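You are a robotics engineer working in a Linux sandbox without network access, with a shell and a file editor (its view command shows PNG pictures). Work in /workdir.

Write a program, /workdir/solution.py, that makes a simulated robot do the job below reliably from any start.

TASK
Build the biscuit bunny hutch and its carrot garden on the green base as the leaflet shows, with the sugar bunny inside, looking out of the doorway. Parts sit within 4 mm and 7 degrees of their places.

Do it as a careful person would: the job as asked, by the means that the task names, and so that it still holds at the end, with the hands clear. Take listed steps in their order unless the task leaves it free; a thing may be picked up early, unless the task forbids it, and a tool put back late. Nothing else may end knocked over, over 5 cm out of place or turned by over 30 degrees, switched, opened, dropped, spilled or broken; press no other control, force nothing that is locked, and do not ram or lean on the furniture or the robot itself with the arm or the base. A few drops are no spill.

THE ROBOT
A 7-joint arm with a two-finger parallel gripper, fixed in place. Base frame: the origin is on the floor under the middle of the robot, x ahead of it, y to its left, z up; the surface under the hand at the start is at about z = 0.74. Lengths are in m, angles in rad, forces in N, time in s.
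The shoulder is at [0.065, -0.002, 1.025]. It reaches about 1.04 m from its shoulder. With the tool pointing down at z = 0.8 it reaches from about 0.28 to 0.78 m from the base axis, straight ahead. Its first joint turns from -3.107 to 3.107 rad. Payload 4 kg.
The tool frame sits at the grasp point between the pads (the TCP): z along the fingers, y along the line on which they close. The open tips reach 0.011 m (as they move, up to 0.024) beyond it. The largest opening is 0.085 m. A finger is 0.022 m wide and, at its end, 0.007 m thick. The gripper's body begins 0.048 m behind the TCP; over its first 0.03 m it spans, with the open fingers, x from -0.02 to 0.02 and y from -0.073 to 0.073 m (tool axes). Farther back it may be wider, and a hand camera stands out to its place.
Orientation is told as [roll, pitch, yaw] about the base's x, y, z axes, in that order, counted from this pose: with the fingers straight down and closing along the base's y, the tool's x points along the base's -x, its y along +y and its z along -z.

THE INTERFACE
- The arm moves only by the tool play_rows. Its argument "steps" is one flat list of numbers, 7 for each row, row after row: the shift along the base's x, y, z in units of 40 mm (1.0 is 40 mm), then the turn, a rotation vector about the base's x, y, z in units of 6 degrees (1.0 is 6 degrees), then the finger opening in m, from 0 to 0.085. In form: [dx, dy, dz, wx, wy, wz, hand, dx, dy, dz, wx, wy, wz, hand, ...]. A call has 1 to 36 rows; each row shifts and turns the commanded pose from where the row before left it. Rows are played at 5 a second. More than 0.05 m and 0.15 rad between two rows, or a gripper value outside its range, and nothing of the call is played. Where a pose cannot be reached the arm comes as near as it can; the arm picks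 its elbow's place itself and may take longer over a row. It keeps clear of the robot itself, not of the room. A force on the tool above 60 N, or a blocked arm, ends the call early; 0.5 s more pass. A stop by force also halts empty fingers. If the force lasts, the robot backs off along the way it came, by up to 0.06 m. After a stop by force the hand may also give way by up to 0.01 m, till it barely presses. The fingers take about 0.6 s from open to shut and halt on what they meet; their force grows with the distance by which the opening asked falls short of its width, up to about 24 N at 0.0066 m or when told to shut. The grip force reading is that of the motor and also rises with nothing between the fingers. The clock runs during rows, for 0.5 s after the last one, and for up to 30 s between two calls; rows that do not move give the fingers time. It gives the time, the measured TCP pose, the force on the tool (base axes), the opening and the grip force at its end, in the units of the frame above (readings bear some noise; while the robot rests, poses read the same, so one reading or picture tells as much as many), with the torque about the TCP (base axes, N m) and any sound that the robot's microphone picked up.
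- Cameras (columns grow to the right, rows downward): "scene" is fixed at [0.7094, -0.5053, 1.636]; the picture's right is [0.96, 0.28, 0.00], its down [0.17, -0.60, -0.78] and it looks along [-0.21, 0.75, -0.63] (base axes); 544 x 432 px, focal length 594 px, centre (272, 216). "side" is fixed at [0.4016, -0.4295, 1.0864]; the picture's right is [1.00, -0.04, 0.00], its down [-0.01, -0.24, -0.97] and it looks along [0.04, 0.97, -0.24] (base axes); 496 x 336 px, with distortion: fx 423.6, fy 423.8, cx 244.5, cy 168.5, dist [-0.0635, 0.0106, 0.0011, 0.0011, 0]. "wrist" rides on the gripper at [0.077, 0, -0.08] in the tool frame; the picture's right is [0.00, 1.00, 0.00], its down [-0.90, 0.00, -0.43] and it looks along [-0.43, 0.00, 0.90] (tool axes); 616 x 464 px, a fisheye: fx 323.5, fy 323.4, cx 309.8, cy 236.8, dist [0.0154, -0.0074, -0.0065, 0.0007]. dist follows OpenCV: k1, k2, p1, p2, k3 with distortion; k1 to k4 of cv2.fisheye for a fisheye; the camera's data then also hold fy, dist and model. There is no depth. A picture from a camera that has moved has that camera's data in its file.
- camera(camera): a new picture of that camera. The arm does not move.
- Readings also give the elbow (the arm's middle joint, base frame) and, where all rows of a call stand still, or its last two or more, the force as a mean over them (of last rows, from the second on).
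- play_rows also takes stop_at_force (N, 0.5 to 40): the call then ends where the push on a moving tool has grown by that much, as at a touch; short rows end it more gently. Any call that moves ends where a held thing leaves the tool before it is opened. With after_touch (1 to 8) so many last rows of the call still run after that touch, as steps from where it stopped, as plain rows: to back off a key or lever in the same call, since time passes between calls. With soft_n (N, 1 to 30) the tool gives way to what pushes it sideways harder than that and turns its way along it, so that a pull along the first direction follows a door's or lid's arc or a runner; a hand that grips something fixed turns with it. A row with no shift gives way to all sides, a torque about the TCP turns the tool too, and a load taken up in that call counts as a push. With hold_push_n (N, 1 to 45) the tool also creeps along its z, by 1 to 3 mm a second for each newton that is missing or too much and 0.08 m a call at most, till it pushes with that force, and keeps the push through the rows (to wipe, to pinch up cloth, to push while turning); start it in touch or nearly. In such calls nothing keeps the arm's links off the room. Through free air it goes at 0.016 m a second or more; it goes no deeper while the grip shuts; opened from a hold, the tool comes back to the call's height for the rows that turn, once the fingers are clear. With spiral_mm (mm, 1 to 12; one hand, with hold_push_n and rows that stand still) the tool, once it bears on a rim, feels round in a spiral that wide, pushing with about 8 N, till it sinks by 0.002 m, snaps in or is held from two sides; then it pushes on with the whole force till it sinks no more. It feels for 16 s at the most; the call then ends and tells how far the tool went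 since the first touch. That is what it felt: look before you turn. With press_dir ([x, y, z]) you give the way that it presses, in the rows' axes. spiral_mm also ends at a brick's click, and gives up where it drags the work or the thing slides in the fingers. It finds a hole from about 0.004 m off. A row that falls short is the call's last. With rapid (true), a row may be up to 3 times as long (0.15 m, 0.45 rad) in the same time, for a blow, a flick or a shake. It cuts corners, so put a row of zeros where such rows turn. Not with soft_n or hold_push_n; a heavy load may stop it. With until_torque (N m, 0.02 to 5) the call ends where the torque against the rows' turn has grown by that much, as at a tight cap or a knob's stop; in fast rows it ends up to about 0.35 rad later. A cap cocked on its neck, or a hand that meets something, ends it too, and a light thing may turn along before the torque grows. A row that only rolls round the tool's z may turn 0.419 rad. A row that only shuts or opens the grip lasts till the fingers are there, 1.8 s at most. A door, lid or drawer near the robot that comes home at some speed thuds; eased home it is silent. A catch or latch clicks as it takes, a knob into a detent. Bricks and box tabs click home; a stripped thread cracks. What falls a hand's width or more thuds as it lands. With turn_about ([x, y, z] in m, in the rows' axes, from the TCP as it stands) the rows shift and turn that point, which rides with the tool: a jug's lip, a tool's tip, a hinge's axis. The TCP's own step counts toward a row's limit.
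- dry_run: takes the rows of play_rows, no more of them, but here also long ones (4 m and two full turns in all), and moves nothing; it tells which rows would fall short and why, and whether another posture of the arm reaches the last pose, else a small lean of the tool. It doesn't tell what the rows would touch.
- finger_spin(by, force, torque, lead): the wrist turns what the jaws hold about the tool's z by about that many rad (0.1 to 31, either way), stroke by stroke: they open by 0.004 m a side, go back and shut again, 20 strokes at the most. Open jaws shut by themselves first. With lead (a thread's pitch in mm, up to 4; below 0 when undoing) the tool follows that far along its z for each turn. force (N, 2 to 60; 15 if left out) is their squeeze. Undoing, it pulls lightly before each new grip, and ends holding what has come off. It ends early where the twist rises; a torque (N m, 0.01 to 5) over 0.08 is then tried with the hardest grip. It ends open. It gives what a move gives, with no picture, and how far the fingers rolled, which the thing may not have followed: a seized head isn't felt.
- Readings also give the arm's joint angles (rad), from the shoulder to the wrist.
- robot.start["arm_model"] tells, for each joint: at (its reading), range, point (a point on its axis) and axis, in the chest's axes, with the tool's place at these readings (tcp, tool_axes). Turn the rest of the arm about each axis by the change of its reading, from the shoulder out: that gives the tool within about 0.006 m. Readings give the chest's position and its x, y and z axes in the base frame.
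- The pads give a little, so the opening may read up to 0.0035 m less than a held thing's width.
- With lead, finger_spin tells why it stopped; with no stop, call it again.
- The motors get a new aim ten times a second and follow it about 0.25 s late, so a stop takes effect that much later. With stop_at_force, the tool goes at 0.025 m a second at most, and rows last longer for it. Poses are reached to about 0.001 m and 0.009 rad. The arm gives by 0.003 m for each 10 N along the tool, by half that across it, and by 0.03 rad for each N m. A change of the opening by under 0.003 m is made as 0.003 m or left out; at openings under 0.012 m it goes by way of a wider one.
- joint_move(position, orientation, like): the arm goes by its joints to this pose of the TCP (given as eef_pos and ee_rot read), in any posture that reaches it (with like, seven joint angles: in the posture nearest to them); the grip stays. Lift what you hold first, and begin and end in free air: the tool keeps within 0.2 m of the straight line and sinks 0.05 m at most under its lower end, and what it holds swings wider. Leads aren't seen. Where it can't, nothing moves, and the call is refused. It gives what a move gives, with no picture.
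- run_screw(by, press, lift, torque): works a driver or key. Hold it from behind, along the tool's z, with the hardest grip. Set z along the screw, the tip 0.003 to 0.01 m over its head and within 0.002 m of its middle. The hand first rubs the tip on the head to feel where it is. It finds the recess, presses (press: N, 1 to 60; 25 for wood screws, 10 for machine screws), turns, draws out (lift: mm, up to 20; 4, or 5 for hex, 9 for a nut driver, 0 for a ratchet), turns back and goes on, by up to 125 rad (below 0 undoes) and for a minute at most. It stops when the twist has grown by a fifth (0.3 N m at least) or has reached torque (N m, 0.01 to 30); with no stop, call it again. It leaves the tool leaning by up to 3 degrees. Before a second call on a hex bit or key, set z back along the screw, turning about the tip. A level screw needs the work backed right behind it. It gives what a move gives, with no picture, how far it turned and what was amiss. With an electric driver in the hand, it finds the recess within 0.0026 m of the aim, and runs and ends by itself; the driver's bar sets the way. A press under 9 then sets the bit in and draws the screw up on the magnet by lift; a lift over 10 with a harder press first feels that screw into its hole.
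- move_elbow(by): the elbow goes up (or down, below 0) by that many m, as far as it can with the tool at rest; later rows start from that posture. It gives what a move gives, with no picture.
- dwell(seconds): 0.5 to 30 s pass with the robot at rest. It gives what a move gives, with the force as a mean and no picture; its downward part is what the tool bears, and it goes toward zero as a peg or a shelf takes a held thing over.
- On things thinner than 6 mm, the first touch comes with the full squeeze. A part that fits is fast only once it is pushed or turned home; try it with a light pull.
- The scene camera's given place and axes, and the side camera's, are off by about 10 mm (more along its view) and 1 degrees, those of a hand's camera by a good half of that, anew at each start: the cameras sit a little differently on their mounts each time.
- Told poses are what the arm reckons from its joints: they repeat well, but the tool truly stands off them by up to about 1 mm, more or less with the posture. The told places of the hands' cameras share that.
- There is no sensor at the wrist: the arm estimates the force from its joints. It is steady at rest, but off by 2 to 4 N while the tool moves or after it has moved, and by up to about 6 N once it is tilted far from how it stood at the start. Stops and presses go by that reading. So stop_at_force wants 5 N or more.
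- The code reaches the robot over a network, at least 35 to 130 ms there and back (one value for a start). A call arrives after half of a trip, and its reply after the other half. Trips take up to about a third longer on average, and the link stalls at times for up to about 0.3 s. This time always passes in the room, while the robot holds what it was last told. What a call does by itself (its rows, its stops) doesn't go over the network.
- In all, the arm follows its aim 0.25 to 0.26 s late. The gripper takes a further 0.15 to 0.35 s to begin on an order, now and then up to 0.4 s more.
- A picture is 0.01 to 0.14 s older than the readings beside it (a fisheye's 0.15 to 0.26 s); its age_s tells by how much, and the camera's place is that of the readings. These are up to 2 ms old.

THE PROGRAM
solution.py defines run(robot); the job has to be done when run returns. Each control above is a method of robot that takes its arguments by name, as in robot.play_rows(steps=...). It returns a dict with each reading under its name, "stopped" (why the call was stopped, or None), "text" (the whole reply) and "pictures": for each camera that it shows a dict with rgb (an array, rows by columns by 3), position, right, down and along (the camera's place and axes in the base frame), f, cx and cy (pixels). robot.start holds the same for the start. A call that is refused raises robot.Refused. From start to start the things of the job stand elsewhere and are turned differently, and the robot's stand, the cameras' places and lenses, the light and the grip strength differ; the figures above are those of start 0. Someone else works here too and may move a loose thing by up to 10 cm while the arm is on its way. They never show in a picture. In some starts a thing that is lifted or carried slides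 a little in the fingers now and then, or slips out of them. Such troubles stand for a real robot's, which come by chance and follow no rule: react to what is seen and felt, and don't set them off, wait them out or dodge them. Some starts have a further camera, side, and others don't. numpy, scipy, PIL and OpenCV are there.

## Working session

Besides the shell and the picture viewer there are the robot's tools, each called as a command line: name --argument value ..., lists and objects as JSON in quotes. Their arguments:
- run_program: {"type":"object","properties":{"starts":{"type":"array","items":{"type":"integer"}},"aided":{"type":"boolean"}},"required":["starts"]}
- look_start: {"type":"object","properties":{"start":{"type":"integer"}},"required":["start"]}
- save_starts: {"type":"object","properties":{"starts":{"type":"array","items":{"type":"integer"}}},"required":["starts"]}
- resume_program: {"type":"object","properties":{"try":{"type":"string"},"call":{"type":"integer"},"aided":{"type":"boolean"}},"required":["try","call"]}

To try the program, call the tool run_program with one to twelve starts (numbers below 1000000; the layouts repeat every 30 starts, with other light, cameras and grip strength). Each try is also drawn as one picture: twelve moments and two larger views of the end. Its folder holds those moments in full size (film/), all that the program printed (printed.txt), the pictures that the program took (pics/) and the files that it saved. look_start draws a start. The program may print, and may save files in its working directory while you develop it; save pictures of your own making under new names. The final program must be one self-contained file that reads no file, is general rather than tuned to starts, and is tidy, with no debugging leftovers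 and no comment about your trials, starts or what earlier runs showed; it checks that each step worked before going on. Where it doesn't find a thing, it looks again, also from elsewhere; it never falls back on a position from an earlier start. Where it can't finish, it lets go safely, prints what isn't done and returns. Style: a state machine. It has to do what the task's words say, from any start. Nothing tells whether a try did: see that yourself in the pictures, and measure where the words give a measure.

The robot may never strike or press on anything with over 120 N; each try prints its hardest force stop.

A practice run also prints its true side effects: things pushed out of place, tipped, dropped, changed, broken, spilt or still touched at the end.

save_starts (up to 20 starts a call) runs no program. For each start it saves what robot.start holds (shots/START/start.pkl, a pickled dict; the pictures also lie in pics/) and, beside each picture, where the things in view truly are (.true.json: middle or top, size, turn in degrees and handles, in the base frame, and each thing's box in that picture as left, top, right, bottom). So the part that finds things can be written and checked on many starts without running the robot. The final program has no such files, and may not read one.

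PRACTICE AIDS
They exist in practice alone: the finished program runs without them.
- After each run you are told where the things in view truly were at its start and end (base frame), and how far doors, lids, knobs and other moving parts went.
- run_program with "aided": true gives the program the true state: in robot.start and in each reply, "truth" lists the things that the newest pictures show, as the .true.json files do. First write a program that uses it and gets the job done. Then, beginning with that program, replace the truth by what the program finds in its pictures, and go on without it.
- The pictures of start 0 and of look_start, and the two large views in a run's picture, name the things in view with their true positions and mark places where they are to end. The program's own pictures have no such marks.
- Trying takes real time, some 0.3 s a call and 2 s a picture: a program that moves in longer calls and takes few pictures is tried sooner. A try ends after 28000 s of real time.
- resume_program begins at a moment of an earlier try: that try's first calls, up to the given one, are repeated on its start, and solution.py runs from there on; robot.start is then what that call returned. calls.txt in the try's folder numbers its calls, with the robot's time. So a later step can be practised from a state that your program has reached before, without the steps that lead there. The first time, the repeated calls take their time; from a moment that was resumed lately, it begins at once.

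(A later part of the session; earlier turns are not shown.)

```bash
cd /workdir && cat src/i_job.py
```

```text
# ---------------------------------------------------------------------------------------------
# The job
# ---------------------------------------------------------------------------------------------

# The points of the table (mm from the base) that a survey looks at, with the camera's bearing, slant and distance
OVERVIEWS = [(40, -60, 0, 25, 330), (-160, -70, 0, 25, 330), (-20, 0, 0, 10, 200), (300, -70, 0, 25, 330),
             (320, -40, -90, 15, 330), (120, -150, -90, 20, 330), (30, 0, -90, 0, 220), (-200, -120, -90, 15, 330),
             (-230, -70, 180, 25, 330), (0, 0, 180, 35, 220), (0, -100, 180, 25, 330), (270, -70, 180, 25, 330)]
WALL_RACK_SPOT = (-0.235, -0.03, 0.04)
# Where a part is tried in turn, in mm along and across its slot; one try is well aside, to feel the rim's height
PROBES = [(0, 0), (1.4, 0), (-1.4, 0), (0, 1.2), (0, -1.2), (0, 4), (0, 0), (2.8, 0), (-2.8, 0), (1.2, 1.2),
          (-1.2, -1.2), (4.3, 0), (-4.3, 0), (0, 2.4), (0, -2.4), (6, 0), (-6, 0), (1.2, -1.2), (-1.2, 1.2), (0, 0)]
# How far (mm) the foot of a panel that tips is set over, from one try to the next
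NUDGES = (1, -2, 1.5, -1)
SAG = 8.5 * MM
TOUCH = 7
PATIENCE = 18


class Job:
    """The state machine. Each state is a method that does its work and returns the next state.

    part: the part in work; place: where it belongs; target: where it goes next; origin: where it came from
    stance: how the hand stands at it; grasp: how it is held, while it is
    spots: where a missing part may be; doubts: parts that may be off their places
    shorts, leans: how far the part stopped short, and how it tipped, at each try to put it
    """

    def __init__(self, robot):
        self.robot, self.arm = robot, Arm(robot)
        self.scene = self.white = self.mount = None
        self.part = self.place = self.target = self.origin = self.stance = self.grasp = None
        self.spots, self.doubts, self.shorts, self.leans = [], [], [], []
        self.setbacks, self.searches, self.reviewed = 0, 0, False

    def run(self):
        state = self.find_base
        while state is not None:
            _state(self, state)  #DEV
            try:
                state = state()
            except (Interrupted, self.robot.Refused) as trouble:
                if isinstance(trouble, Dropped):
                    self.lose()
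                state = self.setback(trouble, self.recover)

    def setback(self, reason, state):
        """Counts something that went wrong, and passes on to a state while patience lasts."""
        _note("   SETBACK", str(reason)[:120])  #DEV
        self.setbacks += 1
        if self.setbacks <= PATIENCE:
            return state
        if self.setbacks == PATIENCE + 1:
            print(f"Giving up: {reason}.")
        return self.give_up if self.setbacks <= PATIENCE + 5 else self.report

    # ---- Moving and looking

    @property
    def load(self):
        """The part in the fingers, if any."""
        return None if self.grasp is None else self.part

    def go(self, goal, opening=None):
        """Goes to a pose by a clear way. The fingers narrow before they set out, and widen once there."""
        arm = self.arm
        if opening is not None and opening < arm.opening:
            arm.set_opening(opening)
        if arm.is_contorted:
            high = lookout(bearing_of(arm.T))
            self.travel(shift(*high[:3, 3]) @ turn(z=heading(arm.T @ DOWN) - arm.roll / 3) @ DOWN, None)
            arm.straighten(high)
        self.travel(goal, arm.roll)
        if opening is not None and opening > arm.opening:
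            arm.set_opening(opening)

    def travel(self, goal, roll):
        arm = self.arm
        shapes = [(fingers(max(arm.opening, arm.gap)), pose()), (WRIST, pose())]
        if self.load:
            shapes.append((self.part.kind.shape, inverse(self.grasp.T)))
        way = plan_way(arm.T, roll, goal, shapes, self.scene.obstacles(self.load) if self.scene else [])
        if way is None:
            raise Interrupted("there is no clear way")
        arm.follow(way)

    def look(self):
        """A view from where the hand is."""
        picture, hand = self.arm.snap()
        if self.load:
            self.part.T = self.arm.T @ inverse(self.grasp.T)
            hand.append(self.part.thing)
        view = View(picture, self.white, hand)
        if self.mount is not None:
            view.T = view.told @ self.mount
        _seen(self, view)  #DEV
        return view

    def look_from(self, poses):
        """The views from those of the poses that exist."""
        views = []
        for T in poses:
            if T is not None:
                self.go(T, None if self.load else WIDE_OPEN)
                views.append(self.look())
        return views

    def look_closely(self, point, angles=(90, -30, 210), nearest=0.17):
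        """Views of a point, looking toward these angles from the base's x; from all round if none are given."""
        bearings = [heading(self.scene.base) + angle * DEG for angle in angles]
        return self.look_from(plan_view(self.scene, point, [bearing], self.arm.roll, nearest) for bearing in bearings)

    def look_across(self):
        """A view of the part from the side, across the way that the camera sees it from the stance."""
        across = np.arctan2(*self.stance.held[1::-1, 1])
        return self.look_from([plan_view(self.scene, self.part.centre, (across, across + np.pi), self.arm.roll)])

    def overviews(self, spots):
        """Poses that look at spots of the table; each setback shifts them a little, for a fresh look."""
        base, aside = self.scene.base, 0.02 * min(self.setbacks, 1) * ray_toward(2.4 * self.setbacks, np.pi / 2)
        return [plan_overview(self.scene, carry(base, (u * MM, v * MM, 16 * MM)) + aside, heading(base) + bearing * DEG,
                              slant * DEG, distance * MM) for u, v, bearing, slant, distance in spots]

    # ---- Finding things

    def find_base(self):
        """Gets a rough place from the fixed camera, or else from above, and makes sure of it from close by."""
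        middle = np.array([0.4, 0.1])
        view = View(self.robot.camera(camera="scene")["pictures"]["scene"])
        score, base = spot_base(view, middle, 0.75, 5 * MM)
        if score < 0.2 or self.setbacks % 2:
            self.go(lookout((1.1, 0.4, 1.7, -0.3)[self.setbacks // 2 % 4]))
            score, base = spot_base(self.look(), middle, 0.75, 5 * MM)
        if score > 0.2:
            self.scene = Scene(base)
            for view in self.look_from(self.overviews(OVERVIEWS[:1])):
                score, base = spot_base(view, base[:3, 3], 0.25, 3 * MM)
                if score > 0.3:
                    self.scene = Scene(base)
                    return self.survey
        return self.setback("the base is not to be seen", self.find_base)

    def survey(self):
        """Looks over the whole table, and closely where a part was lost, and finds all that is on it."""
        scene = self.scene
        views = self.look_from(self.overviews(OVERVIEWS))
        views += self.look_closely(carry(scene.base, WALL_RACK_SPOT), [90], 0.26)
        for spot in self.spots[:1] + self.spots[1:][-1:]:
            views += self.look_closely(spot, nearest=0.24)
        if self.mount is None:
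            self.white = np.median([view.white for view in views], 0)
            for view in views:
                view.balance(self.white)
            scene.base, self.mount = calibrate(scene.base, views)
        else:
            scene.find_base_again(views)
        scene.take_stock(views, self.load)
        _stock(self, views)  #DEV
        if self.load:
            return self.carry_over
        if any(scene.missing().values()) and self.searches < 2:
            self.searches += 1
            return self.setback("not all parts are to be seen", self.survey)
        self.doubts = scene.doubtful(views)
        return self.choose

    def choose(self):
        """Picks the next place in the leaflet's order, and the part for it."""
        scene = self.scene
        if self.doubts:
            self.part = self.doubts.pop()
            return self.inspect
        step = next((step for step in STEPS if not all(map(scene.part_at, step))), None)
        if not self.reviewed and (step is None or (step is ROOF_STEP and not any(map(scene.part_at, step)))):
            return self.review
        if step is None:
            return self.leave
        parts = [part for part in scene.parts if part.kind is step[0].kind and part.place is None and not part.is_stuck]
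        if not parts:
            return self.setback(f"there is no {step[0].kind.name} to be had", self.survey)
        self.part, self.place, self.stance = best_pair(scene, parts, [place for place in step if not scene.part_at(place)])
        return self.locate

    def locate(self):
        """Looks at the part from close by, from all round if it has to be seen in full."""
        part, scene = self.part, self.scene
        in_full = part.kind is BUNNIES or part.is_askew or self.stance is None
        part.views = self.look_closely(part.centre) if in_full else self.look_across()
        if not scene.confirm(part):
            scene.refuted[part.kind].append(part.centre)
            self.spots.append(part.centre)
            return self.setback(f"the {part.kind.name} is not where it was", self.survey)
        if self.place is None:
            return self.approach
        if scene.is_in_place(part, self.place):
            part.place, self.reviewed = self.place, False
            return self.choose
        above = scene.lying_over(self.place)
        if above:
            self.part, self.place, self.stance = above, None, None
            return self.locate
        return self.approach

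    def approach(self):
        """Brings the fingers over the part and looks at it once more."""
        part, scene = self.part, self.scene
        stance, self.target = plan_route(scene, part, self.place)
        if stance is None:
            other = self.place and in_the_way(scene, part, self.place)
            if other:
                self.part, self.place, self.stance = other, None, None
                return self.locate
            part.is_stuck = True
            self.spots.append(part.centre)
            return self.setback(f"the {part.kind.name} cannot be taken", self.choose)
        _plan(self, stance)  #DEV
        self.go(stance.clear, stance.opening)
        part.views.append(self.look())
        before = part.T
        if not scene.confirm(part):
            return self.setback(f"the {part.kind.name} has moved", self.survey)
        self.stance = stance = stance.moved(part.T @ inverse(before))
        if not self.arm.is_at(stance.clear, 15 * MM, 12 * DEG) or stance.crowding(scene.obstacles(part)) == np.inf:
            return self.setback("the fingers have no room", self.approach)
        return self.pick

    # ---- Handling parts

    def holds(self):
        """Whether the fingers have stopped on the part. Under the lightest squeeze that doesn't show."""
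        arm, grasp = self.arm, self.stance.grasp
        stopped = arm.grip > 2 or arm.gap > arm.opening + 0.6 * MM or grasp.squeeze < MM
        return stopped and arm.gap < grasp.width + 3 * MM

    def lose(self):
        """Forgets the part that was held; it has to be found anew, most likely below the hand."""
        if self.load:
            self.scene.parts.remove(self.part)
            self.spots, self.searches = [np.r_[self.arm.T[:2, 3], TABLE + 20 * MM]], 0
        self.grasp = None

    def tighten(self):
        """Shuts the fingers that stand around the part."""
        arm, stance = self.arm, self.stance
        if stance.lean:
            arm.set_opening(stance.grasp.width + SLACK)
            arm.settle(arm.T @ inverse(stance.loose) @ stance.held)
        arm.set_opening(stance.grasp.width - stance.grasp.squeeze)
        _note("   gap %.1f grip %.1f" % (arm.gap / MM, arm.grip))  #DEV

    def loosen(self):
        """Opens the fingers just enough to free the part."""
        arm, stance = self.arm, self.stance
        self.grasp = None
        arm.set_opening(stance.grasp.width + SLACK)
        if stance.lean:
            arm.settle(arm.T @ inverse(stance.held) @ stance.loose)
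        arm.set_opening(stance.opening)

    def withdraw(self):
        """Draws the open fingers back, the way that they would come."""
        arm, stance = self.arm, self.stance
        arm.follow(line(arm.T, within_reach(arm.T @ inverse(stance.loose) @ stance.clear), 8 * MM))

    def pick(self):
        """Takes the part, and lifts it; a panel that leans in a slot is first set upright."""
        arm, stance, part = self.arm, self.stance, self.part
        arm.settle(stance.clear)
        if arm.feel(line(stance.clear, stance.loose, 6 * MM), TOUCH + 1):
            arm.follow(line(arm.T, stance.clear, 10 * MM))
            return self.setback("the fingers met something", self.locate)
        arm.settle(stance.loose)
        self.tighten()
        if not self.holds():
            self.loosen()
            self.withdraw()
            return self.setback("the fingers did not get the part", self.survey)
        self.grasp, part.place, self.spots, self.shorts, self.leans = stance.grasp, None, [], [], []
        slotted = part.kind in PANEL_KINDS and tilt(stance.T) < SLOT_LEAN
        T = leaned_in_slot(stance.T, 0) if slotted else stance.T
        self.origin = Place("where it was", part.kind, (0, 0, 0), 10 * slotted, inverse(self.scene.base) @ T)
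        if slotted and abs(lean_of(stance.T)) > 2.5 * DEG:
            stance = stance.moved(T @ inverse(stance.T))
            arm.follow(line(arm.T, stance.held, 3 * MM))
        arm.follow(line(arm.T, stance.lifted(30 * MM), 5 * MM))
        return self.carry_over

    def carry_over(self):
        """Takes the part over its target, and sees whether the base is still where it was."""
        scene, part, target = self.scene, self.part, self.target
        stance = Stop(scene, part, target).stance(self.grasp)[0]
        if stance is None:
            return self.setback("the part cannot be put in as it is held", self.put_back)
        self.go(stance.lifted(target.depth + 16 * MM))
        if not self.holds():
            return self.setback("the part is lost", self.recover)
        before = scene.base
        if target in PLACES + SPARE_SLOTS and not scene.confirm_base([self.look()], part):
            return self.setback("the base has moved", self.survey)
        self.stance = stance.moved(scene.base @ inverse(before))
        return self.put

    def lower(self, entry, bottom):
        """Goes down by feel; tells by how much a touch stopped the part short of its place."""
        arm = self.arm
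        arm.settle(entry, self.grasp.T)
        touched = arm.feel(line(entry, raised(bottom, -MM), 3 * MM), TOUCH)
        _note("   put", touched, _r(np.r_[(arm.T[:3, 3] - self.stance.held[:3, 3]) @ self.stance.T[:3, :3], 0, 0, 0])[:3])  #DEV
        return arm.T[2, 3] - bottom[2, 3] if touched else 0.0

    def put(self):
        """Lowers the part. It may hang low in the fingers; if it stops higher still, it is tried a little aside."""
        arm, stance, target = self.arm, self.stance, self.target
        along_slot, across_slot = np.multiply(PROBES[len(self.shorts)], MM)
        aside = shift(*carry(turn(z=heading(stance.T)), (along_slot, across_slot, 0)))
        short = self.lower(aside @ stance.lifted(arm.T[2, 3] - stance.held[2, 3]), aside @ stance.held)
        self.shorts.append(short)
        is_in = short < (SAG if len(self.shorts) == 1 else max(SAG / 2, max(self.shorts) - 7 * MM))
        if is_in or not (target.depth or target in PLACES) or (target is self.origin and len(self.shorts) > 5):
            return self.release
        arm.follow(line(arm.T, aside @ stance.lifted(short + target.depth + 3 * MM), 6 * MM))
        if len(self.shorts) % 5 or target is self.origin:
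            return self.put
        return self.setback("the part does not go in", self.carry_over if len(self.shorts) < len(PROBES) else self.put_back)

    def put_back(self):
        """Takes the part back to where it came from or, if it can't go there, sets it down where it is."""
        arm = self.arm
        if self.target is not self.origin:
            self.target, self.shorts = self.origin, []
            return self.carry_over
        arm.feel(line(arm.T, raised(arm.T, TABLE - arm.T[2, 3]), 4 * MM), TOUCH)
        self.loosen()
        self.withdraw()
        self.scene.parts.remove(self.part)
        return self.setback("the part had to be set down", self.survey)

    def release(self):
        """Frees the part. The fingers stay around a panel till it is seen to stand by itself."""
        part, scene, target = self.part, self.scene, self.target
        part.T = raised(self.stance.T, scene.goal(target)[2, 3] - self.stance.T[2, 3])
        part.place, self.reviewed = target if target in PLACES else None, False
        self.loosen()
        if part.kind in PANEL_KINDS and target.depth and len(self.leans) < len(NUDGES):
            part.views = [self.look()]
            if scene.confirm(part, IN_PLACE) and abs(lean_of(part.T)) > 2 * DEG:
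                self.leans.append(lean_of(part.T))
                return self.reseat
        self.withdraw()
        return self.check if part.place else self.setback(f"the {part.kind.name} is not yet in its place", self.choose)

    def reseat(self):
        """Takes a panel that tips again, and sets its foot over a little within the slot."""
        arm, stance = self.arm, self.stance
        self.tighten()
        self.grasp, self.part.place = stance.grasp, None
        seated = shift(*stance.T[:3, 1] * np.sign(self.leans[0]) * NUDGES[len(self.leans) - 1] * MM) @ arm.T
        arm.follow([raised(arm.T, 3 * MM)])
        self.lower(raised(seated, 3 * MM), seated)
        return self.release

    # ---- Checking

    def check(self):
        """Makes sure that the part just put stands in its place; thoroughly, if it stopped short on the way in."""
        part, scene = self.part, self.scene
        if max(self.shorts) > SAG / 2:
            return self.inspect
        part.views = [self.look()]
        if part.kind is BUNNIES:
            part.views += self.look_closely(part.centre, [90])
        elif part.place in ON_HUTCH:
            part.views += self.look_closely(part.centre, [180 if part.place.T[0, 2] > 0 else 0])
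        return self.choose if scene.confirm(part, IN_PLACE) and scene.is_in_place(part, part.place) else self.inspect

    def inspect(self):
        """Looks from all round at a part that seems to be off its place. If it is, it has to be put again."""
        part, scene = self.part, self.scene
        part.views = self.look_closely(part.centre)
        scene.confirm_base(part.views)
        seen = scene.examine(part)
        if seen and scene.is_in_place(part, part.place):
            return self.choose
        name, part.place = part.place.name, None
        return self.setback(f"{name} is off its place", self.choose if seen else self.survey)

    def review(self):
        """Looks all round what has been built, before the roof closes it in and when it is finished."""
        scene = self.scene
        views = self.look_closely(carry(scene.base, (0, 0, 0.05)), (90, 10, 170), 0.22)
        if not scene.confirm_base(views):
            return self.setback("the base has moved", self.survey)
        self.doubts, self.reviewed = scene.doubtful(views), True
        return self.choose

    # ---- Endings

    def recover(self):
        """After a move that ended early: backs off upward, and takes the job up again."""
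        arm = self.arm
        if self.load and not self.holds():
            self.lose()
        if not self.load and arm.gap > arm.opening + 0.6 * MM:
            arm.set_opening(arm.gap + RELEASE_ROOM)
        arm.back_off(0.04, 2 * TOUCH)
        if self.mount is None:
            return self.find_base
        return self.carry_over if self.load else self.survey

    def give_up(self):
        return self.put_back if self.load else self.leave

    def leave(self):
        """Takes the hand well away from the work."""
        if self.scene is not None:
            self.go(within_reach(shift(*carry(self.scene.base, (0, -0.2, 0.26))) @ turn(z=heading(self.arm.T @ DOWN)) @ DOWN))
        return self.report

    def report(self):
        missing = [place.name for place in PLACES if self.scene is None or self.scene.part_at(place) is None]
        print("Not in place: " + ", ".join(missing) if missing else "The hutch and its garden are built.")


def run(robot):
    Job(robot).run()
```

```bash
cd /workdir && cat src/g_kit.py src/h_planner.py
```

```text
# ---------------------------------------------------------------------------------------------
# The parts, how they are held, and where the leaflet puts them
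# ---------------------------------------------------------------------------------------------

class Grasp:
    """A way to hold a part: the tool's pose in the part's frame, the width that the pads meet, and the squeeze."""

    def __init__(self, T, width, squeeze, cost):
        self.T, self.width, self.squeeze, self.cost = T, width, squeeze, cost


def grasps(point, width, squeeze, bites, pitches, spins=((0, 0),), lying=False, frame=pose()):
    """Ways to hold a part (mm, degrees).

    The pads close on a point, from any of the spins about a frame's z (each with a cost) and with
    the fingers at any of the pitches. They reach beyond that point by one of the bites: with their
    tips or, on a part that lies, with their lowest corners.
    The opening asked lies under the part's width by the squeeze: brittle parts get little.
    """
    found = []
    for (spin, cost), pitch, bite in itertools.product(spins, pitches, bites):
        cost += abs(abs(pitch) - pitches[0]) / 120 + (bites[0] - bite) / 15 + lying
        aside, angle = 0.0, pitch * DEG
        if lying and pitch % 90:
            bite /= abs(np.sin(angle)) + abs(np.cos(angle))
            aside = (bite - 11) * np.sign(np.sin(2 * angle))
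        T = (shift(*np.multiply(point, MM)) @ frame @ turn(z=spin * DEG) @ turn(y=angle) @ DOWN
             @ shift(aside * MM, 0, bite * MM - tip_reach(width * MM)))
        found.append(Grasp(T, width * MM, squeeze * MM, cost))
    return found


HALF, ROUND = range(0, 180, 10), range(0, 360, 15)
LEVEL, SLOTTED = (8, 8, 0.5, 0.2, 0.2, 3), (6, 6, 1, 8, 1, 8)
PITCHES = (0, -10, 10, -20, 20, -30, 30, -40, 40, -50, 50)
LYING_PITCHES = [side * pitch for pitch in (50, 40, 60, 70, 90, 110, 130) for side in (1, -1)]
HALF_TURNS = [pose(), turn(z=np.pi)]
ALL_TURNS = [turn(z=spin * DEG) for spin in ROUND]
PANEL_FALLS = [(90, ROUND)] + [(lean, ROUND, 0, spin) for lean in (75, 55, 35, 10) for spin in (0, 90, 180, 270)]


def panel_kind(name, shape, count, ways, sort=PanelKind):
    return sort(name, shape, count, [(shape.colours[0], None, 0)], [(0, HALF, 10)], SLOTTED, 0.3, 0.28,
                PANEL_FALLS, HALF_TURNS, ways)


def edge_grasps(points, width, pitches=LYING_PITCHES, cost=0, frame=pose(), bites=(1.9,)):
    """Ways to take a part that lies flat by two edges, closing along a frame's x; the first point is the best."""
    return [grasp for i, point in enumerate(points)
            for grasp in grasps(point, width, 3, bites, pitches, [(90, cost + i / 5)], True, frame)]


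def end_grasps(xs, height, pitches=(90, 70, 110, 55, 125), bites=(1.9,), skews=(0,)):
    """Ways to take a part that lies by its foot and its top, only to move it elsewhere."""
    return [grasp for skew in skews for grasp in edge_grasps([(x, 0, height / 2) for x in xs], height, pitches,
                                                             1 + abs(skew) / 12, turn(y=(90 + skew) * DEG), bites)]


GABLE_GRASPS = grasps((0, 0, 80), 6.5, 4, (10, 7), PITCHES)
DOORWAY_GABLES = panel_kind("doorway gable", DOORWAY_GABLE, 1,
                            GABLE_GRASPS + edge_grasps([(31.25, 0, 32), (-31.25, 0, 32)], 25.5), DoorwayKind)
WINDOW_GABLES = panel_kind("window gable", WINDOW_GABLE, 1, GABLE_GRASPS)
WALLS = panel_kind("biscuit wall", WALL, 2, grasps((0, 0, 50), 6.8, 4, (10, 7, 4), PITCHES)
                   + edge_grasps([(0, 0, z) for z in (32, 44, 16)], 57.5) + end_grasps((0, -12, 12, -23, 23), 59.2), WallKind)
FENCES = panel_kind("sugar fence", FENCE, 3, grasps((0, 0, 27), 7, 4, (7, 4), PITCHES)
                    + edge_grasps([(0, 0, 21), (0, 0, 11)], 71.4) + end_grasps((0, -12, 12, -24, 24), 37), FenceKind)
ROOF_FALLS = ([(lean, ROUND) for lean in (18, 36, 65, 130, 160)]
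              + [(0, ROUND, 0, spin) for spin in (18, 36, 70, 100, 130, 155)])
KNOB_SPINS = [(spin, (spin % 90 > 0) / 5) for spin in ROUND[:12]]
ROOF_GRASPS = (grasps((0, 0, 15), 14.7, 2.4, (6, 4, 2), PITCHES[:5], KNOB_SPINS)
               + [grasp for spin in (0, 15, 45, 90, 135, 165) for grasp in
                  grasps((0, 0, 15), 14.7, 2.4, (6,), (45, 25, 8), [(0, 0.5)], True, turn(z=spin * DEG) @ turn(y=-90 * DEG))]
               + [grasp for aslant in (0, -15, 15) for grasp in
                  edge_grasps([(0, 34, 3), (0, 0, 3)], 53.2, LYING_PITCHES + [25, -25], 1 + abs(aslant) / 15,
                              turn(y=aslant * DEG) @ turn(x=-90 * DEG))])
ROOFS = RoofKind("biscuit roof", ROOF, 2, [("pink", None, 0), ("leaf", [(0, 0, 15)], 0.5)], [(0, HALF)],
                 (6, 6, 5, 8, 8, 8), 0.3, 0.13, ROOF_FALLS, HALF_TURNS, ROOF_GRASPS)
ROLLS = RollKind("wafer roll", ROLL, 1, [("rings", [(0, 0, z) for z in range(-40, 41, 5)], 0)],
                 [(90, range(0, 180, 6))], (6, 6, 6, 8, 8, 1), 0.15, 0.25, [(78, ROUND), (60, ROUND), (40, ROUND)],
                 [spin @ flip for spin in ALL_TURNS for flip in (pose(), turn(x=np.pi))],
                 grasps((0, 0, 0), 12.4, 0.8, (3, 2), (90, 80, 100, 70, 110))
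                 + grasps((0, 0, 24), 12.4, 0.8, (3, 2, 0.5), (90, 70, 110), [(0, 1.5)]))
CARROTS = CarrotKind("marzipan carrot", CARROT, 4, [("orange", None, 0), ("leaf", [(0, 0, 42)], 0.5)],
                     [(0, [0]), (88, ROUND), (60, ROUND)], (5, 5, 3, 1, 1, 0.1), 0.1, 0.25, [(30, ROUND), (115, ROUND)], ALL_TURNS,
                     grasps((0, 0, 28), 14.8, 3, (6, 3, 0), PITCHES)
                     + grasps((0, 0, 27), 14.8, 3, (5.5, 4), LYING_PITCHES, lying=True)
                     + grasps((0, 0, 11), 12, 3, (5.5, 4), (90, 110, 130), [(0, 1)], True)
                     + end_grasps((0, -4, 4, -7, 7), 47, (90,), (5, 2), (0, -7, 7, -14, 14)))
BUNNY_SPINS = [(spin, np.cos(spin * DEG) ** 4 + (spin > 180) / 4) for spin in ROUND]
BUNNIES = BunnyKind("sugar bunny", BUNNY, 1, [("sugar", core(BUNNY, "white") / MM, 0)],
                    [(0, [0]), (90, ROUND), (65, ROUND)], (6, 6, 2, 1, 1, 15), 0.3, 0.13, [(35, ROUND), (110, ROUND)], [pose()],
                    grasps((0, 0, 11), 26.3, 3, (3.5, 2), PITCHES, BUNNY_SPINS)
                    + grasps((0, 0, 12), 26.3, 3, (7,), LYING_PITCHES, BUNNY_SPINS, True)
                    + grasps((0, 0, 11), 26.3, 3, (2, -1), (90, 70, 110), [(spin, 3) for spin in range(0, 360, 10)]))
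PANEL_KINDS = [DOORWAY_GABLES, WINDOW_GABLES, WALLS, FENCES]
PART_KINDS = [*PANEL_KINDS, ROOFS, ROLLS, CARROTS, BUNNIES]


def along(outline, height, spacing=15):
    """Points along an open outline at one height."""
    return [(*point, height) for a, b in zip(outline, outline[1:])
            for point in np.linspace(a, b, int(length(np.subtract(b, a)) / spacing) + 1, endpoint=False)]


def rack_kind(name, width, depth, height):
    shape = Shape([Solid(slab(rounded(width, depth, 4), 0, height), "white")], spacing=5 * MM, flat=True)
    inner, outer = (rectangle(0, 0, width + more, depth + more) for more in (-10, 16))
    signs = [("white", along(inner + inner[:1], height), 0), ("wood", along(outer + outer[:1], height), 0.2)]
    return Kind(name, shape, 1, signs, [(0, range(0, 180, 3))], LEVEL)


TRAY = rack_kind("tray", 270, 104, 5)
FIXTURE_KINDS = [
    Kind("leaflet", LEAFLET, 1, [("white", along([(-204, 4), (204, 4)], 7), 0),
                                 ("wood", along([(-222, 40), (-222, -9), (222, -9), (222, 40)], 0), 0)],
         [(0, range(-12, 13, 2))], LEVEL),
    rack_kind("wall rack", 126, 200, 14), rack_kind("fence rack", 110, 210, 14), TRAY,
    Kind("bottle", BOTTLE, 4, [("sugar", lathe([(12, 68), (0, 88)], 8), 0), ("wood", lathe([(26, 72)], 12), 0.3)],
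         [(0, [0])], LEVEL, least=0.17)]


class Part:
    """A part that has been found, and the place that it has been put in, if any."""

    def __init__(self, kind, T):
        self.kind, self.T, self.place, self.views, self.is_stuck = kind, T, None, [], False

    @property
    def thing(self):
        return self.kind.shape, self.T

    @property
    def centre(self):
        return self.kind.centre(self.T)

    @property
    def is_askew(self):
        """Whether it lies or leans, or rests on something else."""
        return abs(tilt(self.T) - tilt(self.kind.rests[0][0])) > (3 if self.kind is ROOFS else 12) * DEG


class Place:
    """Where a part goes in the base's frame, and how deep (mm) it sits there in a slot or a hole."""

    def __init__(self, name, kind, position, depth, rotation=pose()):
        self.name, self.kind, self.depth = name, kind, depth * MM
        self.T = shift(*np.multiply(position, MM)) @ rotation


ACROSS = turn(z=90 * DEG)
STEPS = [
    [Place("the bunny", BUNNIES, (-60, -5, 10), 6)],
    [Place("the window gable", WINDOW_GABLES, (-60, 37, 4), 12)],
    [Place("a side wall", WALLS, (x, 0, 4), 12, ACROSS) for x in (-99, -21)],
    [Place("the doorway gable", DOORWAY_GABLES, (-60, -37, 4), 12)],
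    [Place("a roof", ROOFS, (-60 + 24.4 * side, 0, 85.3), 0, turn(y=side * SLOPE)) for side in (-1, 1)],
    [Place("the wafer roll", ROLLS, (-60, 0, 108.8), 0, turn(x=90 * DEG) @ ACROSS)],
    [Place("a carrot", CARROTS, (x, y, 4), 12) for x in (40, 80) for y in (19, -19)],
    [Place("a fence", FENCES, (62, 50, 4), 12), Place("a fence", FENCES, (112, 0, 4), 12, ACROSS),
     Place("a fence", FENCES, (62, -50, 4), 12)],
]
PLACES = [place for step in STEPS for place in step]
ROOF_STEP, FENCE_STEP = STEPS[4], STEPS[7]
ON_HUTCH = STEPS[4] + STEPS[5]
# The slots in which a wall or a fence may stand for a while, to be taken up with another grasp
SPARE_SLOTS = [Place("a spare slot", kind, (0, 0, 0), 12, slot.T) for kind in (WALLS, FENCES) for slot in FENCE_STEP]


def block(xs, ys, zs, flat=False):
    return Shape([Solid(box(xs, ys, zs), "wood")], spacing=0.1, flat=flat)


IN_PLACE, SEATED = (2, 2, 1.5, 5, 5, 10) * MM_DEG, (0.3, 0.3, 0.3, 0.5, 0.5, 0.5) * MM_DEG
BASE_DRIFT = (1, 1, 0.2, 0.05, 0.05, 0.3) * MM_DEG
NEAR_ENOUGH, TRUE_ENOUGH = 3.2 * MM, 5.5 * DEG
WORK_AREA = (-0.44, -0.28), (0.56, 0.25)
TABLE_TOP = block((-600, 800), (-400, 400), (-100, 0), flat=True)
OUT_OF_BOUNDS = [(block((-700, -455), (-400, 400), (0, 800)), pose()), (block((-600, 800), (255, 500), (0, 800)), pose()),
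                 (LEAFLET, shift(0.65, 0.075))]
UNSEEN = [(block((-400, 600), (-260, 250), (0, 100)), pose()), (LEAFLET, shift(-0.05, 0.08)), (LEAFLET, shift(0.07, 0.08))]


class Scene:
    """What is known of the table: the base, the things around it, and the parts."""

    def __init__(self, base):
        self.base, self.fixtures, self.parts = base, [], []
        self.refuted = {kind: [] for kind in PART_KINDS}

    def things(self, without=None):
        """The shapes and poses of all that is known. A roof in its place lies as the gables make it lie."""
        return [(BASE, self.base), *self.fixtures] + [(ROOF, self.goal(part.place)) if part.place in ROOF_STEP else part.thing
                                                      for part in self.parts if part is not without]

    def without(self, part):
        scene = Scene(self.base)
        scene.fixtures, scene.parts = self.fixtures, [other for other in self.parts if other is not part]
        return scene

    def on_base(self, things):
        return [(shape, self.base @ T) for shape, T in things]

    def obstacles(self, without=None):
        """All that the hand keeps clear of; before the first survey, all room that things may take up."""
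        unseen = [] if self.fixtures else UNSEEN
        return self.things(without) + self.on_base([(TABLE_TOP, pose()), *OUT_OF_BOUNDS, *unseen])

    def part_at(self, place):
        return next((part for part in self.parts if part.place is place), None)

    def goal(self, place):
        """The pose for a place. What lies on the hutch goes by where the gables stand in their slots."""
        gables = [self.part_at(step[0]) for step in (STEPS[1], STEPS[3])]
        if place not in ON_HUTCH or None in gables:
            return self.base @ place.T
        back, front = (carry(inverse(self.base @ gable.place.T) @ gable.T, (0, 0, 0.07))[0] for gable in gables)
        ridge = (-60 * MM, 0, 0)
        return self.base @ shift((back + front) / 2) @ turned_about(place.T, ridge, UP * (front - back) / (74 * MM))

    def lying_over(self, place):
        """The topmost of the parts that lie on the hutch and have to come off before a place can be worked at."""
        later = {other.kind for other in PLACES[PLACES.index(place):]} - {place.kind}
        over = [part for part in self.parts if part.kind in later and part.centre[2] > TABLE + 75 * MM]
        return max(over, key=lambda part: part.centre[2], default=None)

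    def is_in_place(self, part, place):
        """Whether a part is in a place, well within what the task allows."""
        goal, kind = self.base @ place.T, part.kind
        misses = [inverse(goal @ twin) @ part.T for twin in kind.twins]
        angle = min(tilt(miss) if kind.is_round else length(rotation_vector(miss)) for miss in misses)
        _off(self, part, place, goal, angle)  #DEV
        return length(part.centre - kind.centre(goal)) < NEAR_ENOUGH and angle < TRUE_ENOUGH

    def confirm(self, part, play=None):
        """Fits a part to its views; tells whether they, and the last one above all, show it there."""
        kind, others = part.kind, self.things(part)
        T, share = kind.search(part.T, part.views, others, play)
        last, extent = agreement(kind.shape, T, part.views[-1:], others)
        _confirmed(self, part, T, share, last)  #DEV
        if part.place is None:
            seen = share > kind.least and (1.5 * last > kind.least or extent < 60) and kind.is_evident(T, part.views, share)
        else:
            seen = share > 0.7 * kind.least
        if seen:
            part.T = T
        return seen

    def doubtful(self, views):
        """The parts that these views should show in their places, and don't. Under the roof nothing shows or stirs."""
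        doubts, covered = [], {step[0].kind for step in STEPS[:4] if any(map(self.part_at, ROOF_STEP))}
        for part in self.parts:
            if part.place is not None and part.kind not in covered and agreement(*part.thing, views, self.things(part))[1] > 200:
                part.views = sorted(views, key=lambda view: agreement(*part.thing, [view], self.things(part))[1])[-4:]
                if not (self.confirm(part, IN_PLACE) and self.is_in_place(part, part.place)):
                    doubts.append(part)
        return doubts

    def examine(self, part):
        """Fits a part that was put in its place to its views: there, unless it clearly fits better some other way."""
        kind, others = part.kind, self.things(part)
        goal = min((self.goal(part.place) @ twin for twin in kind.twins), key=lambda T: length(offset(T, part.T)[3:]))
        T, share = kind.refine(goal, part.views, others, SEATED)
        fits = [(T, 1.2 * share)] + [kind.refine(start, part.views, others) for start in [part.T, *kind.near_misses(goal)]]
< truncated lines 266-313 >
...ace) for place in PLACES if place.kind is kind and not self.part_at(place)]
                hints = [part.T for part in loose if part.kind is kind]
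                if fallen:
                    goals = [T for goal in goals for T in kind.near_misses(goal)]
                    hints = [T for hint in hints for T in kind.variants(hint)]
                hints = [(whole.score_at(kind, T), T) for T in goals + hints]
                found = recognise(volume, kind, count, views, self.things(load), crowd, hints, self.refuted[kind], fallen)
                self.parts += [Part(kind, T) for T, share in found
                               if fallen or (share > kind.clear and kind.is_evident(T, views, share))]


# ---------------------------------------------------------------------------------------------
# Planning: grasps, ways and points of view
# ---------------------------------------------------------------------------------------------

APPROACH_ROOM, RELEASE_ROOM, SLACK = 13 * MM, 8 * MM, 5.5 * MM
FAIR_COST, STAGE_COST = 6.0, 4.0
# How a roof that is not the right way up may be set down, in degrees about its x and y
ROOF_LEANS = np.array([(35, 0), (65, 0), (0, 45), (160, 0)])


def strain(T):
    """A cost for how awkwardly the arm holds a pose."""
    span, bend, roll = posture(T)
    slant = np.pi - tilt(T)
    return (slant / 2 + slant ** 2 + 2 * max(0, abs(roll) - 2.4) + 4 * max(0, 0.3 - bend)
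            + 15 * max(0, span - 0.715, 0.35 - span))


class Stance:
    """How the hand stands at a part that has pose T; its cost is inf if it can't.

    held: the tool while it holds the part. At the end of the arm's reach it leans about the part's foot.
    loose: the tool with the part free between the fingers; it leans about the finger tips instead.
    clear: the tool drawn back till the tips are past the part.
    """

    def __init__(self, kind, T, grasp, room, cost=0.0):
        self.kind, self.T, self.grasp, self.opening, self.cost = kind, T, grasp, grasp.width + room, np.inf
        self.held = self.loose = ideal = T @ grasp.T
        if ideal[2, 2] > -0.45 or self.opening > WIDE_OPEN:
            return
        tips = carry(ideal, (0, 0, tip_reach(grasp.width)))
        if not reachable(ideal):
            self.held, self.loose = leaned(ideal, T[:3, 3], 10 * DEG), leaned(ideal, tips, 13 * DEG)
            if self.held is None or self.loose is None or not reachable(self.held):
                return
        back = ((tips - carry(T, kind.shape.corners)) @ ideal[:3, 2]).max() + 15 * MM
        self.clear = within_reach(self.loose @ shift(z=-np.clip(back, 45 * MM, 65 * MM)))
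        self.lean = 0.0 if self.held is ideal else length(offset(ideal, self.held)[3:])
        if reachable(self.clear):
            self.cost = cost + strain(self.held) + 9 * self.lean

    def moved(self, move):
        """The same stance after a small move of the part."""
        stance = Stance(self.kind, move @ self.T, self.grasp, self.opening - self.grasp.width)
        if stance.cost == np.inf:
            raise Interrupted("the part is out of reach")
        return stance

    def lifted(self, height):
        """The tool with the part raised straight up."""
        return within_reach(raised(self.held, height), self.T[:3, 3] + height * UP)

    def crowding(self, obstacles):
        """A cost for how near the hand comes to other things; inf if it would touch one."""
        poses = [self.loose, *line(self.loose, self.clear, 25 * MM), self.lifted(20 * MM)]
        ground, others = ([thing for thing in obstacles if thing[0].flat == flat] for flat in (True, False))
        jaws = [(fingers(self.grasp.width), self.held)] + [(fingers(self.opening), T) for T in poses]
        cost = 0.0
        for bodies, things, least, ample in (
                (jaws, ground, 0.4 * MM, 3 * MM), (jaws, others, 0.7 * MM, 8 * MM),
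                ([(WRIST, T) for T in poses], obstacles + [(self.kind.shape, self.T)], 6 * MM, 20 * MM)):
            gap = clearance(bodies, things, ample)
            if gap < least:
                return np.inf
            cost += (ample / gap - 1) / 3
        return cost


@lru_cache(maxsize=None)
def fits_around(kind, grasp, room):
    """Whether the hand, opened by so much more than a grasp takes, keeps clear of the part itself."""
    return clearance([(fingers(grasp.width + room), grasp.T)], [(kind.shape, pose())], 2 * MM) > 1.2 * MM


class Stop:
    """Where a part rests, now or in a place that it may go to, and the stances that the hand can take there."""

    def __init__(self, scene, part, place=None):
        self.kind, self.place, self.obstacles = part.kind, place, scene.obstacles(part)
        self.options, self.best = {}, {}
        T = part.T if place is None else scene.goal(place)
        if self.kind.is_round and tilt(T) > 10 * DEG:
            T = T @ turn(z=np.arctan2(T[2, 1], T[2, 0]))
        # Where the fingers need the room, a small part is let go a little high.
        drops = (0, 2, 4) if place in PLACES and self.kind in (BUNNIES, CARROTS) else (0,)
        self.poses = [(drop / 5, raised(T, drop * MM) @ twin) for drop in drops for twin in self.kind.twins]
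        self.rooms = [(0, APPROACH_ROOM), (1 / 3, RELEASE_ROOM)] if place is None else [(0, RELEASE_ROOM)]

    def within_reach(self, grasp):
        """The stances with a grasp that the arm can reach, the cheapest first."""
        if grasp not in self.options:
            stances = [Stance(self.kind, T, grasp, room, cost + more) for cost, T in self.poses
                       if T[2, :3] @ grasp.T[:3, 2] < -0.45 for more, room in self.rooms]
            self.options[grasp] = sorted((s for s in stances if s.cost < np.inf), key=lambda stance: stance.cost)
        return self.options[grasp]

    def stance(self, grasp):
        """The best of them that keeps clear of everything, and its cost."""
        if grasp not in self.best:
            best = None, np.inf
            for stance in self.within_reach(grasp):
                if stance.cost < best[1] and fits_around(self.kind, grasp, stance.opening - grasp.width):
                    best = min(best, (stance, stance.cost + stance.crowding(self.obstacles)), key=lambda entry: entry[1])
            self.best[grasp] = best
        return self.best[grasp]


def link(start, end, limit=np.inf):
    """The best stance for taking a part from one stop to another, and the whole cost; None if none is under the limit."""
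    best = None
    for grasp in start.kind.grasps:
        if grasp.cost < limit and start.within_reach(grasp) and end.within_reach(grasp):
            if grasp.cost + start.within_reach(grasp)[0].cost + end.within_reach(grasp)[0].cost < limit:
                stance, cost = start.stance(grasp)
                if grasp.cost + cost < limit and grasp.cost + cost + end.stance(grasp)[1] < limit:
                    best, limit = stance, grasp.cost + cost + end.stance(grasp)[1]
    return best, limit


def best_pair(scene, parts, places):
    """The part and the place to go on with, and a stance for taking it there directly if there is one.

    A part that is in a place already comes first. Of those that lie askew, small ones go early, while there is
    room to bring them in aslant, and panels go last.
    """
    best, limit = None, np.inf
    for (rank, place), part in itertools.product(enumerate(places), parts):
        there = length(part.centre - part.kind.centre(scene.goal(place))) < 12 * MM
        bias = rank / 2 - 40 * there + part.is_askew * (12 if part.kind in PANEL_KINDS else -12)
        stance, cost = link(Stop(scene, part), Stop(scene, part, place), min(10, limit - bias))
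        if bias + cost < limit - 1e-9:
            best, limit = (part, place, stance), bias + cost
    return best


def free_spots(scene, part, count=3):
    """Points on the table or the tray, in the base's frame, that have the most room around them."""
    things = [(shape, inverse(scene.base) @ T) for shape, T in scene.things(part)]
    points = np.array([(u, v, 0) for u in np.arange(-0.33, 0.43, 0.015) for v in np.arange(-0.2, 0.06, 0.015)])
    room = np.full(len(points), 0.1)
    for shape, T in things:
        if shape is TRAY.shape:
            beyond = (np.abs(carry(inverse(T), points)) - shape.high)[:, :2].max(1)
            points[beyond < 0, 2] = shape.high[2]
            room = np.minimum(room, 3 * (np.abs(beyond) - part.kind.shape.radius) + 0.04)
        else:
            corners = carry(T, shape.corners)[:, :2]
            sides = ConvexHull(corners).equations
            room = np.minimum(room, (points[:, :2] @ sides[:, :2].T + sides[:, 2]).max(1))
    merit = room - np.abs(np.linalg.norm(carry(scene.base, points)[:, :2], axis=1) - 0.55) / 4
    spots = []
    for i in np.argsort(-merit):
        if len(spots) < count and room[i] > part.kind.shape.radius + 6 * MM:
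            if all(length(points[i] - spot) > 0.08 for spot in spots):
                spots.append(points[i])
    return spots


def stages(scene, part):
    """Stops at which a part may be set down on its way, to be taken up with another grasp."""
    kind = part.kind
    places = [slot for slot in SPARE_SLOTS if slot.kind is kind
              and not lies_within(carry(scene.goal(slot), (0, 0, 20 * MM)), scene.things(part))]
    upper_side = 90 * DEG if kind in PANEL_KINDS else np.arctan2(part.T[2, 1], part.T[2, 0])
    lying = turn(y=-90 * DEG) @ turn(z=-upper_side)
    rests = [pose(), lying] if kind in (BUNNIES, FENCES) else [lying]
    if kind is ROOFS:
        rests = [pose()] + [turn(*lean * DEG) for lean in ROOF_LEANS if tilt(part.T) > 50 * DEG]
    for spot, rest in itertools.product(free_spots(scene, part), rests):
        rest = shift(*-carry(rest, kind.shape.middle)[:2], -carry(rest, kind.shape.corners)[:, 2].min()) @ rest
        places += [Place("a free spot", kind, spot / MM, 0, turn(z=yaw * DEG) @ rest) for yaw in range(0, 360, 45)]
    return [Stop(scene, part, place) for place in places]


def plan_route(scene, part, place):
    """The stance for taking up a part and where to put it: in its place, or else at a stage on the way there.

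    With no place given any stage will do. Both are None if there is no route.
    """
    def onward_cost(stop):
        if goal is None:
            return 0
        if part.kind is ROOFS and tilt(stop.place.T) < 90 * DEG:
            # Set down on an edge with its knob up, a roof lies down flat by itself.
            return 2 + 2 * tilt(stop.place.T)
        return link(stop, goal, cost - STAGE_COST)[1]

    start = Stop(scene, part)
    goal = place and Stop(scene, part, place)
    stance, cost = link(start, goal) if goal else (None, np.inf)
    best = (stance, place) if stance else (None, None)
    if cost < FAIR_COST or not any(start.stance(grasp)[0] for grasp in part.kind.grasps):
        return best
    others = stages(scene, part)
    rest = {stop: STAGE_COST + onward_cost(stop) for stop in others}
    onward = sorted((stop for stop in others if rest[stop] < np.inf), key=rest.get)
    for stop in onward:
        stance, first = link(start, stop, cost - rest[stop])
        if stance:
            best, cost = (stance, stop.place), first + rest[stop]
    for stop in others if cost == np.inf else ():
        stance, first = link(start, stop, cost - 2 * STAGE_COST)
        for then in onward if stance else ():
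            linked, second = link(stop, then, cost - first - STAGE_COST - rest[then])
            if linked:
                best, cost = (stance, stop.place), first + STAGE_COST + second + rest[then]
    return best


def in_the_way(scene, part, place):
    """A part nearby that can be moved, and without which there would be a route for this one."""
    for other in sorted(scene.parts, key=lambda other: length(other.centre - part.centre))[1:4]:
        if other.place is None and plan_route(scene.without(other), part, place)[0] and plan_route(scene, other, None)[0]:
            return other
    return None


def plan_way(start, roll, goal, shapes, obstacles):
    """Poses from start to goal along which the shapes (each with its pose on the tool) keep clear."""
    def gap(poses):
        return clearance([(shape, T @ mount) for T in poses for shape, mount in shapes], obstacles, 0.02)

    ample = min(0.018, gap([start]) - MM, gap([goal]) - MM)
    top, best = max(start[2, 3], goal[2, 3]), (0.0, None)
    for rise, inward, pace in itertools.product((0, 0.03, 0.06, 0.1, 0.15, 0.2), (0, 0.07), ((0, 1), (0, 0.3), (0.7, 1))):
        A, B = (within_reach(shift(*-inward * unit([*T[:2, 3], 0]) + UP * (top + rise - T[2, 3])) @ T) for T in (start, goal))
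        up, down = line(start, A, 0.025), line(B, goal, 0.025)
        across = [within_reach(T) for T in sweep_to(A, B, roll, pace)]
        way = up + across + down
        if all(abs(posture(T)[1]) < 2.05 for T in way):
            middle = gap(across)
            if middle > min(best[0], 0.018):
                whole = gap([T for P, Q in zip(way, way[1:]) for T in line(P, Q, 0.015, 0.07)])
                if middle >= 0.018 and whole >= ample:
                    return way
                best = max(best, (whole, way), key=lambda entry: entry[0])
    return best[1]


def has_room(scene, T):
    """Whether the arm can bring the open hand to a pose, well clear of everything."""
    return reachable(T) and clearance([(fingers(WIDE_OPEN), T), (WRIST, T)], scene.obstacles(), 0.02) > 0.018


def plan_overview(scene, point, bearing, slant, distance):
    """A tool pose that sees a point toward a bearing, from at least a distance; None if there is none."""
    poses = (looking_at(point, ray_toward(bearing, slant), bearing, distance + more) for more in np.arange(0, 0.16, 0.03))
    return next((T for T in poses if has_room(scene, T)), None)


def plan_view(scene, point, bearings, roll, nearest=0.17):
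    """A tool pose that sees a point closely, looking toward about one of the bearings; None if there is none."""
    options = []
    for bearing, turned, slant, more, facing in itertools.product(
            bearings, (0, -25, 25), (40, 25), (0, 0.05, 0.11), range(0, 360, 30)):
        ray = ray_toward(bearing + turned * DEG, slant * DEG)
        T = looking_at(point, ray, bearing + facing * DEG, nearest + more)
        bent = np.arccos(min(1, (T @ CAMERA)[:3, 2] @ ray))
        cost = strain(T) + abs(posture(T)[2] - roll) / 6 + abs(turned) / 60 + (40 - slant) / 40 + 6 * more + 2 * bent
        options.append((cost, T))
    free = (T for _, T in sorted(options, key=lambda option: option[0]) if has_room(scene, T))
    around = [thing for thing in scene.things() if not lies_within(point, [thing])]
    fallback = None
    for T in itertools.islice(free, 40):
        eye = (T @ CAMERA)[:3, 3]
        if not hidden(eye, point[None], around).any():
            return T
        if fallback is None and not hidden(eye, point[None], scene.fixtures).any():
            fallback = T
    return fallback
```

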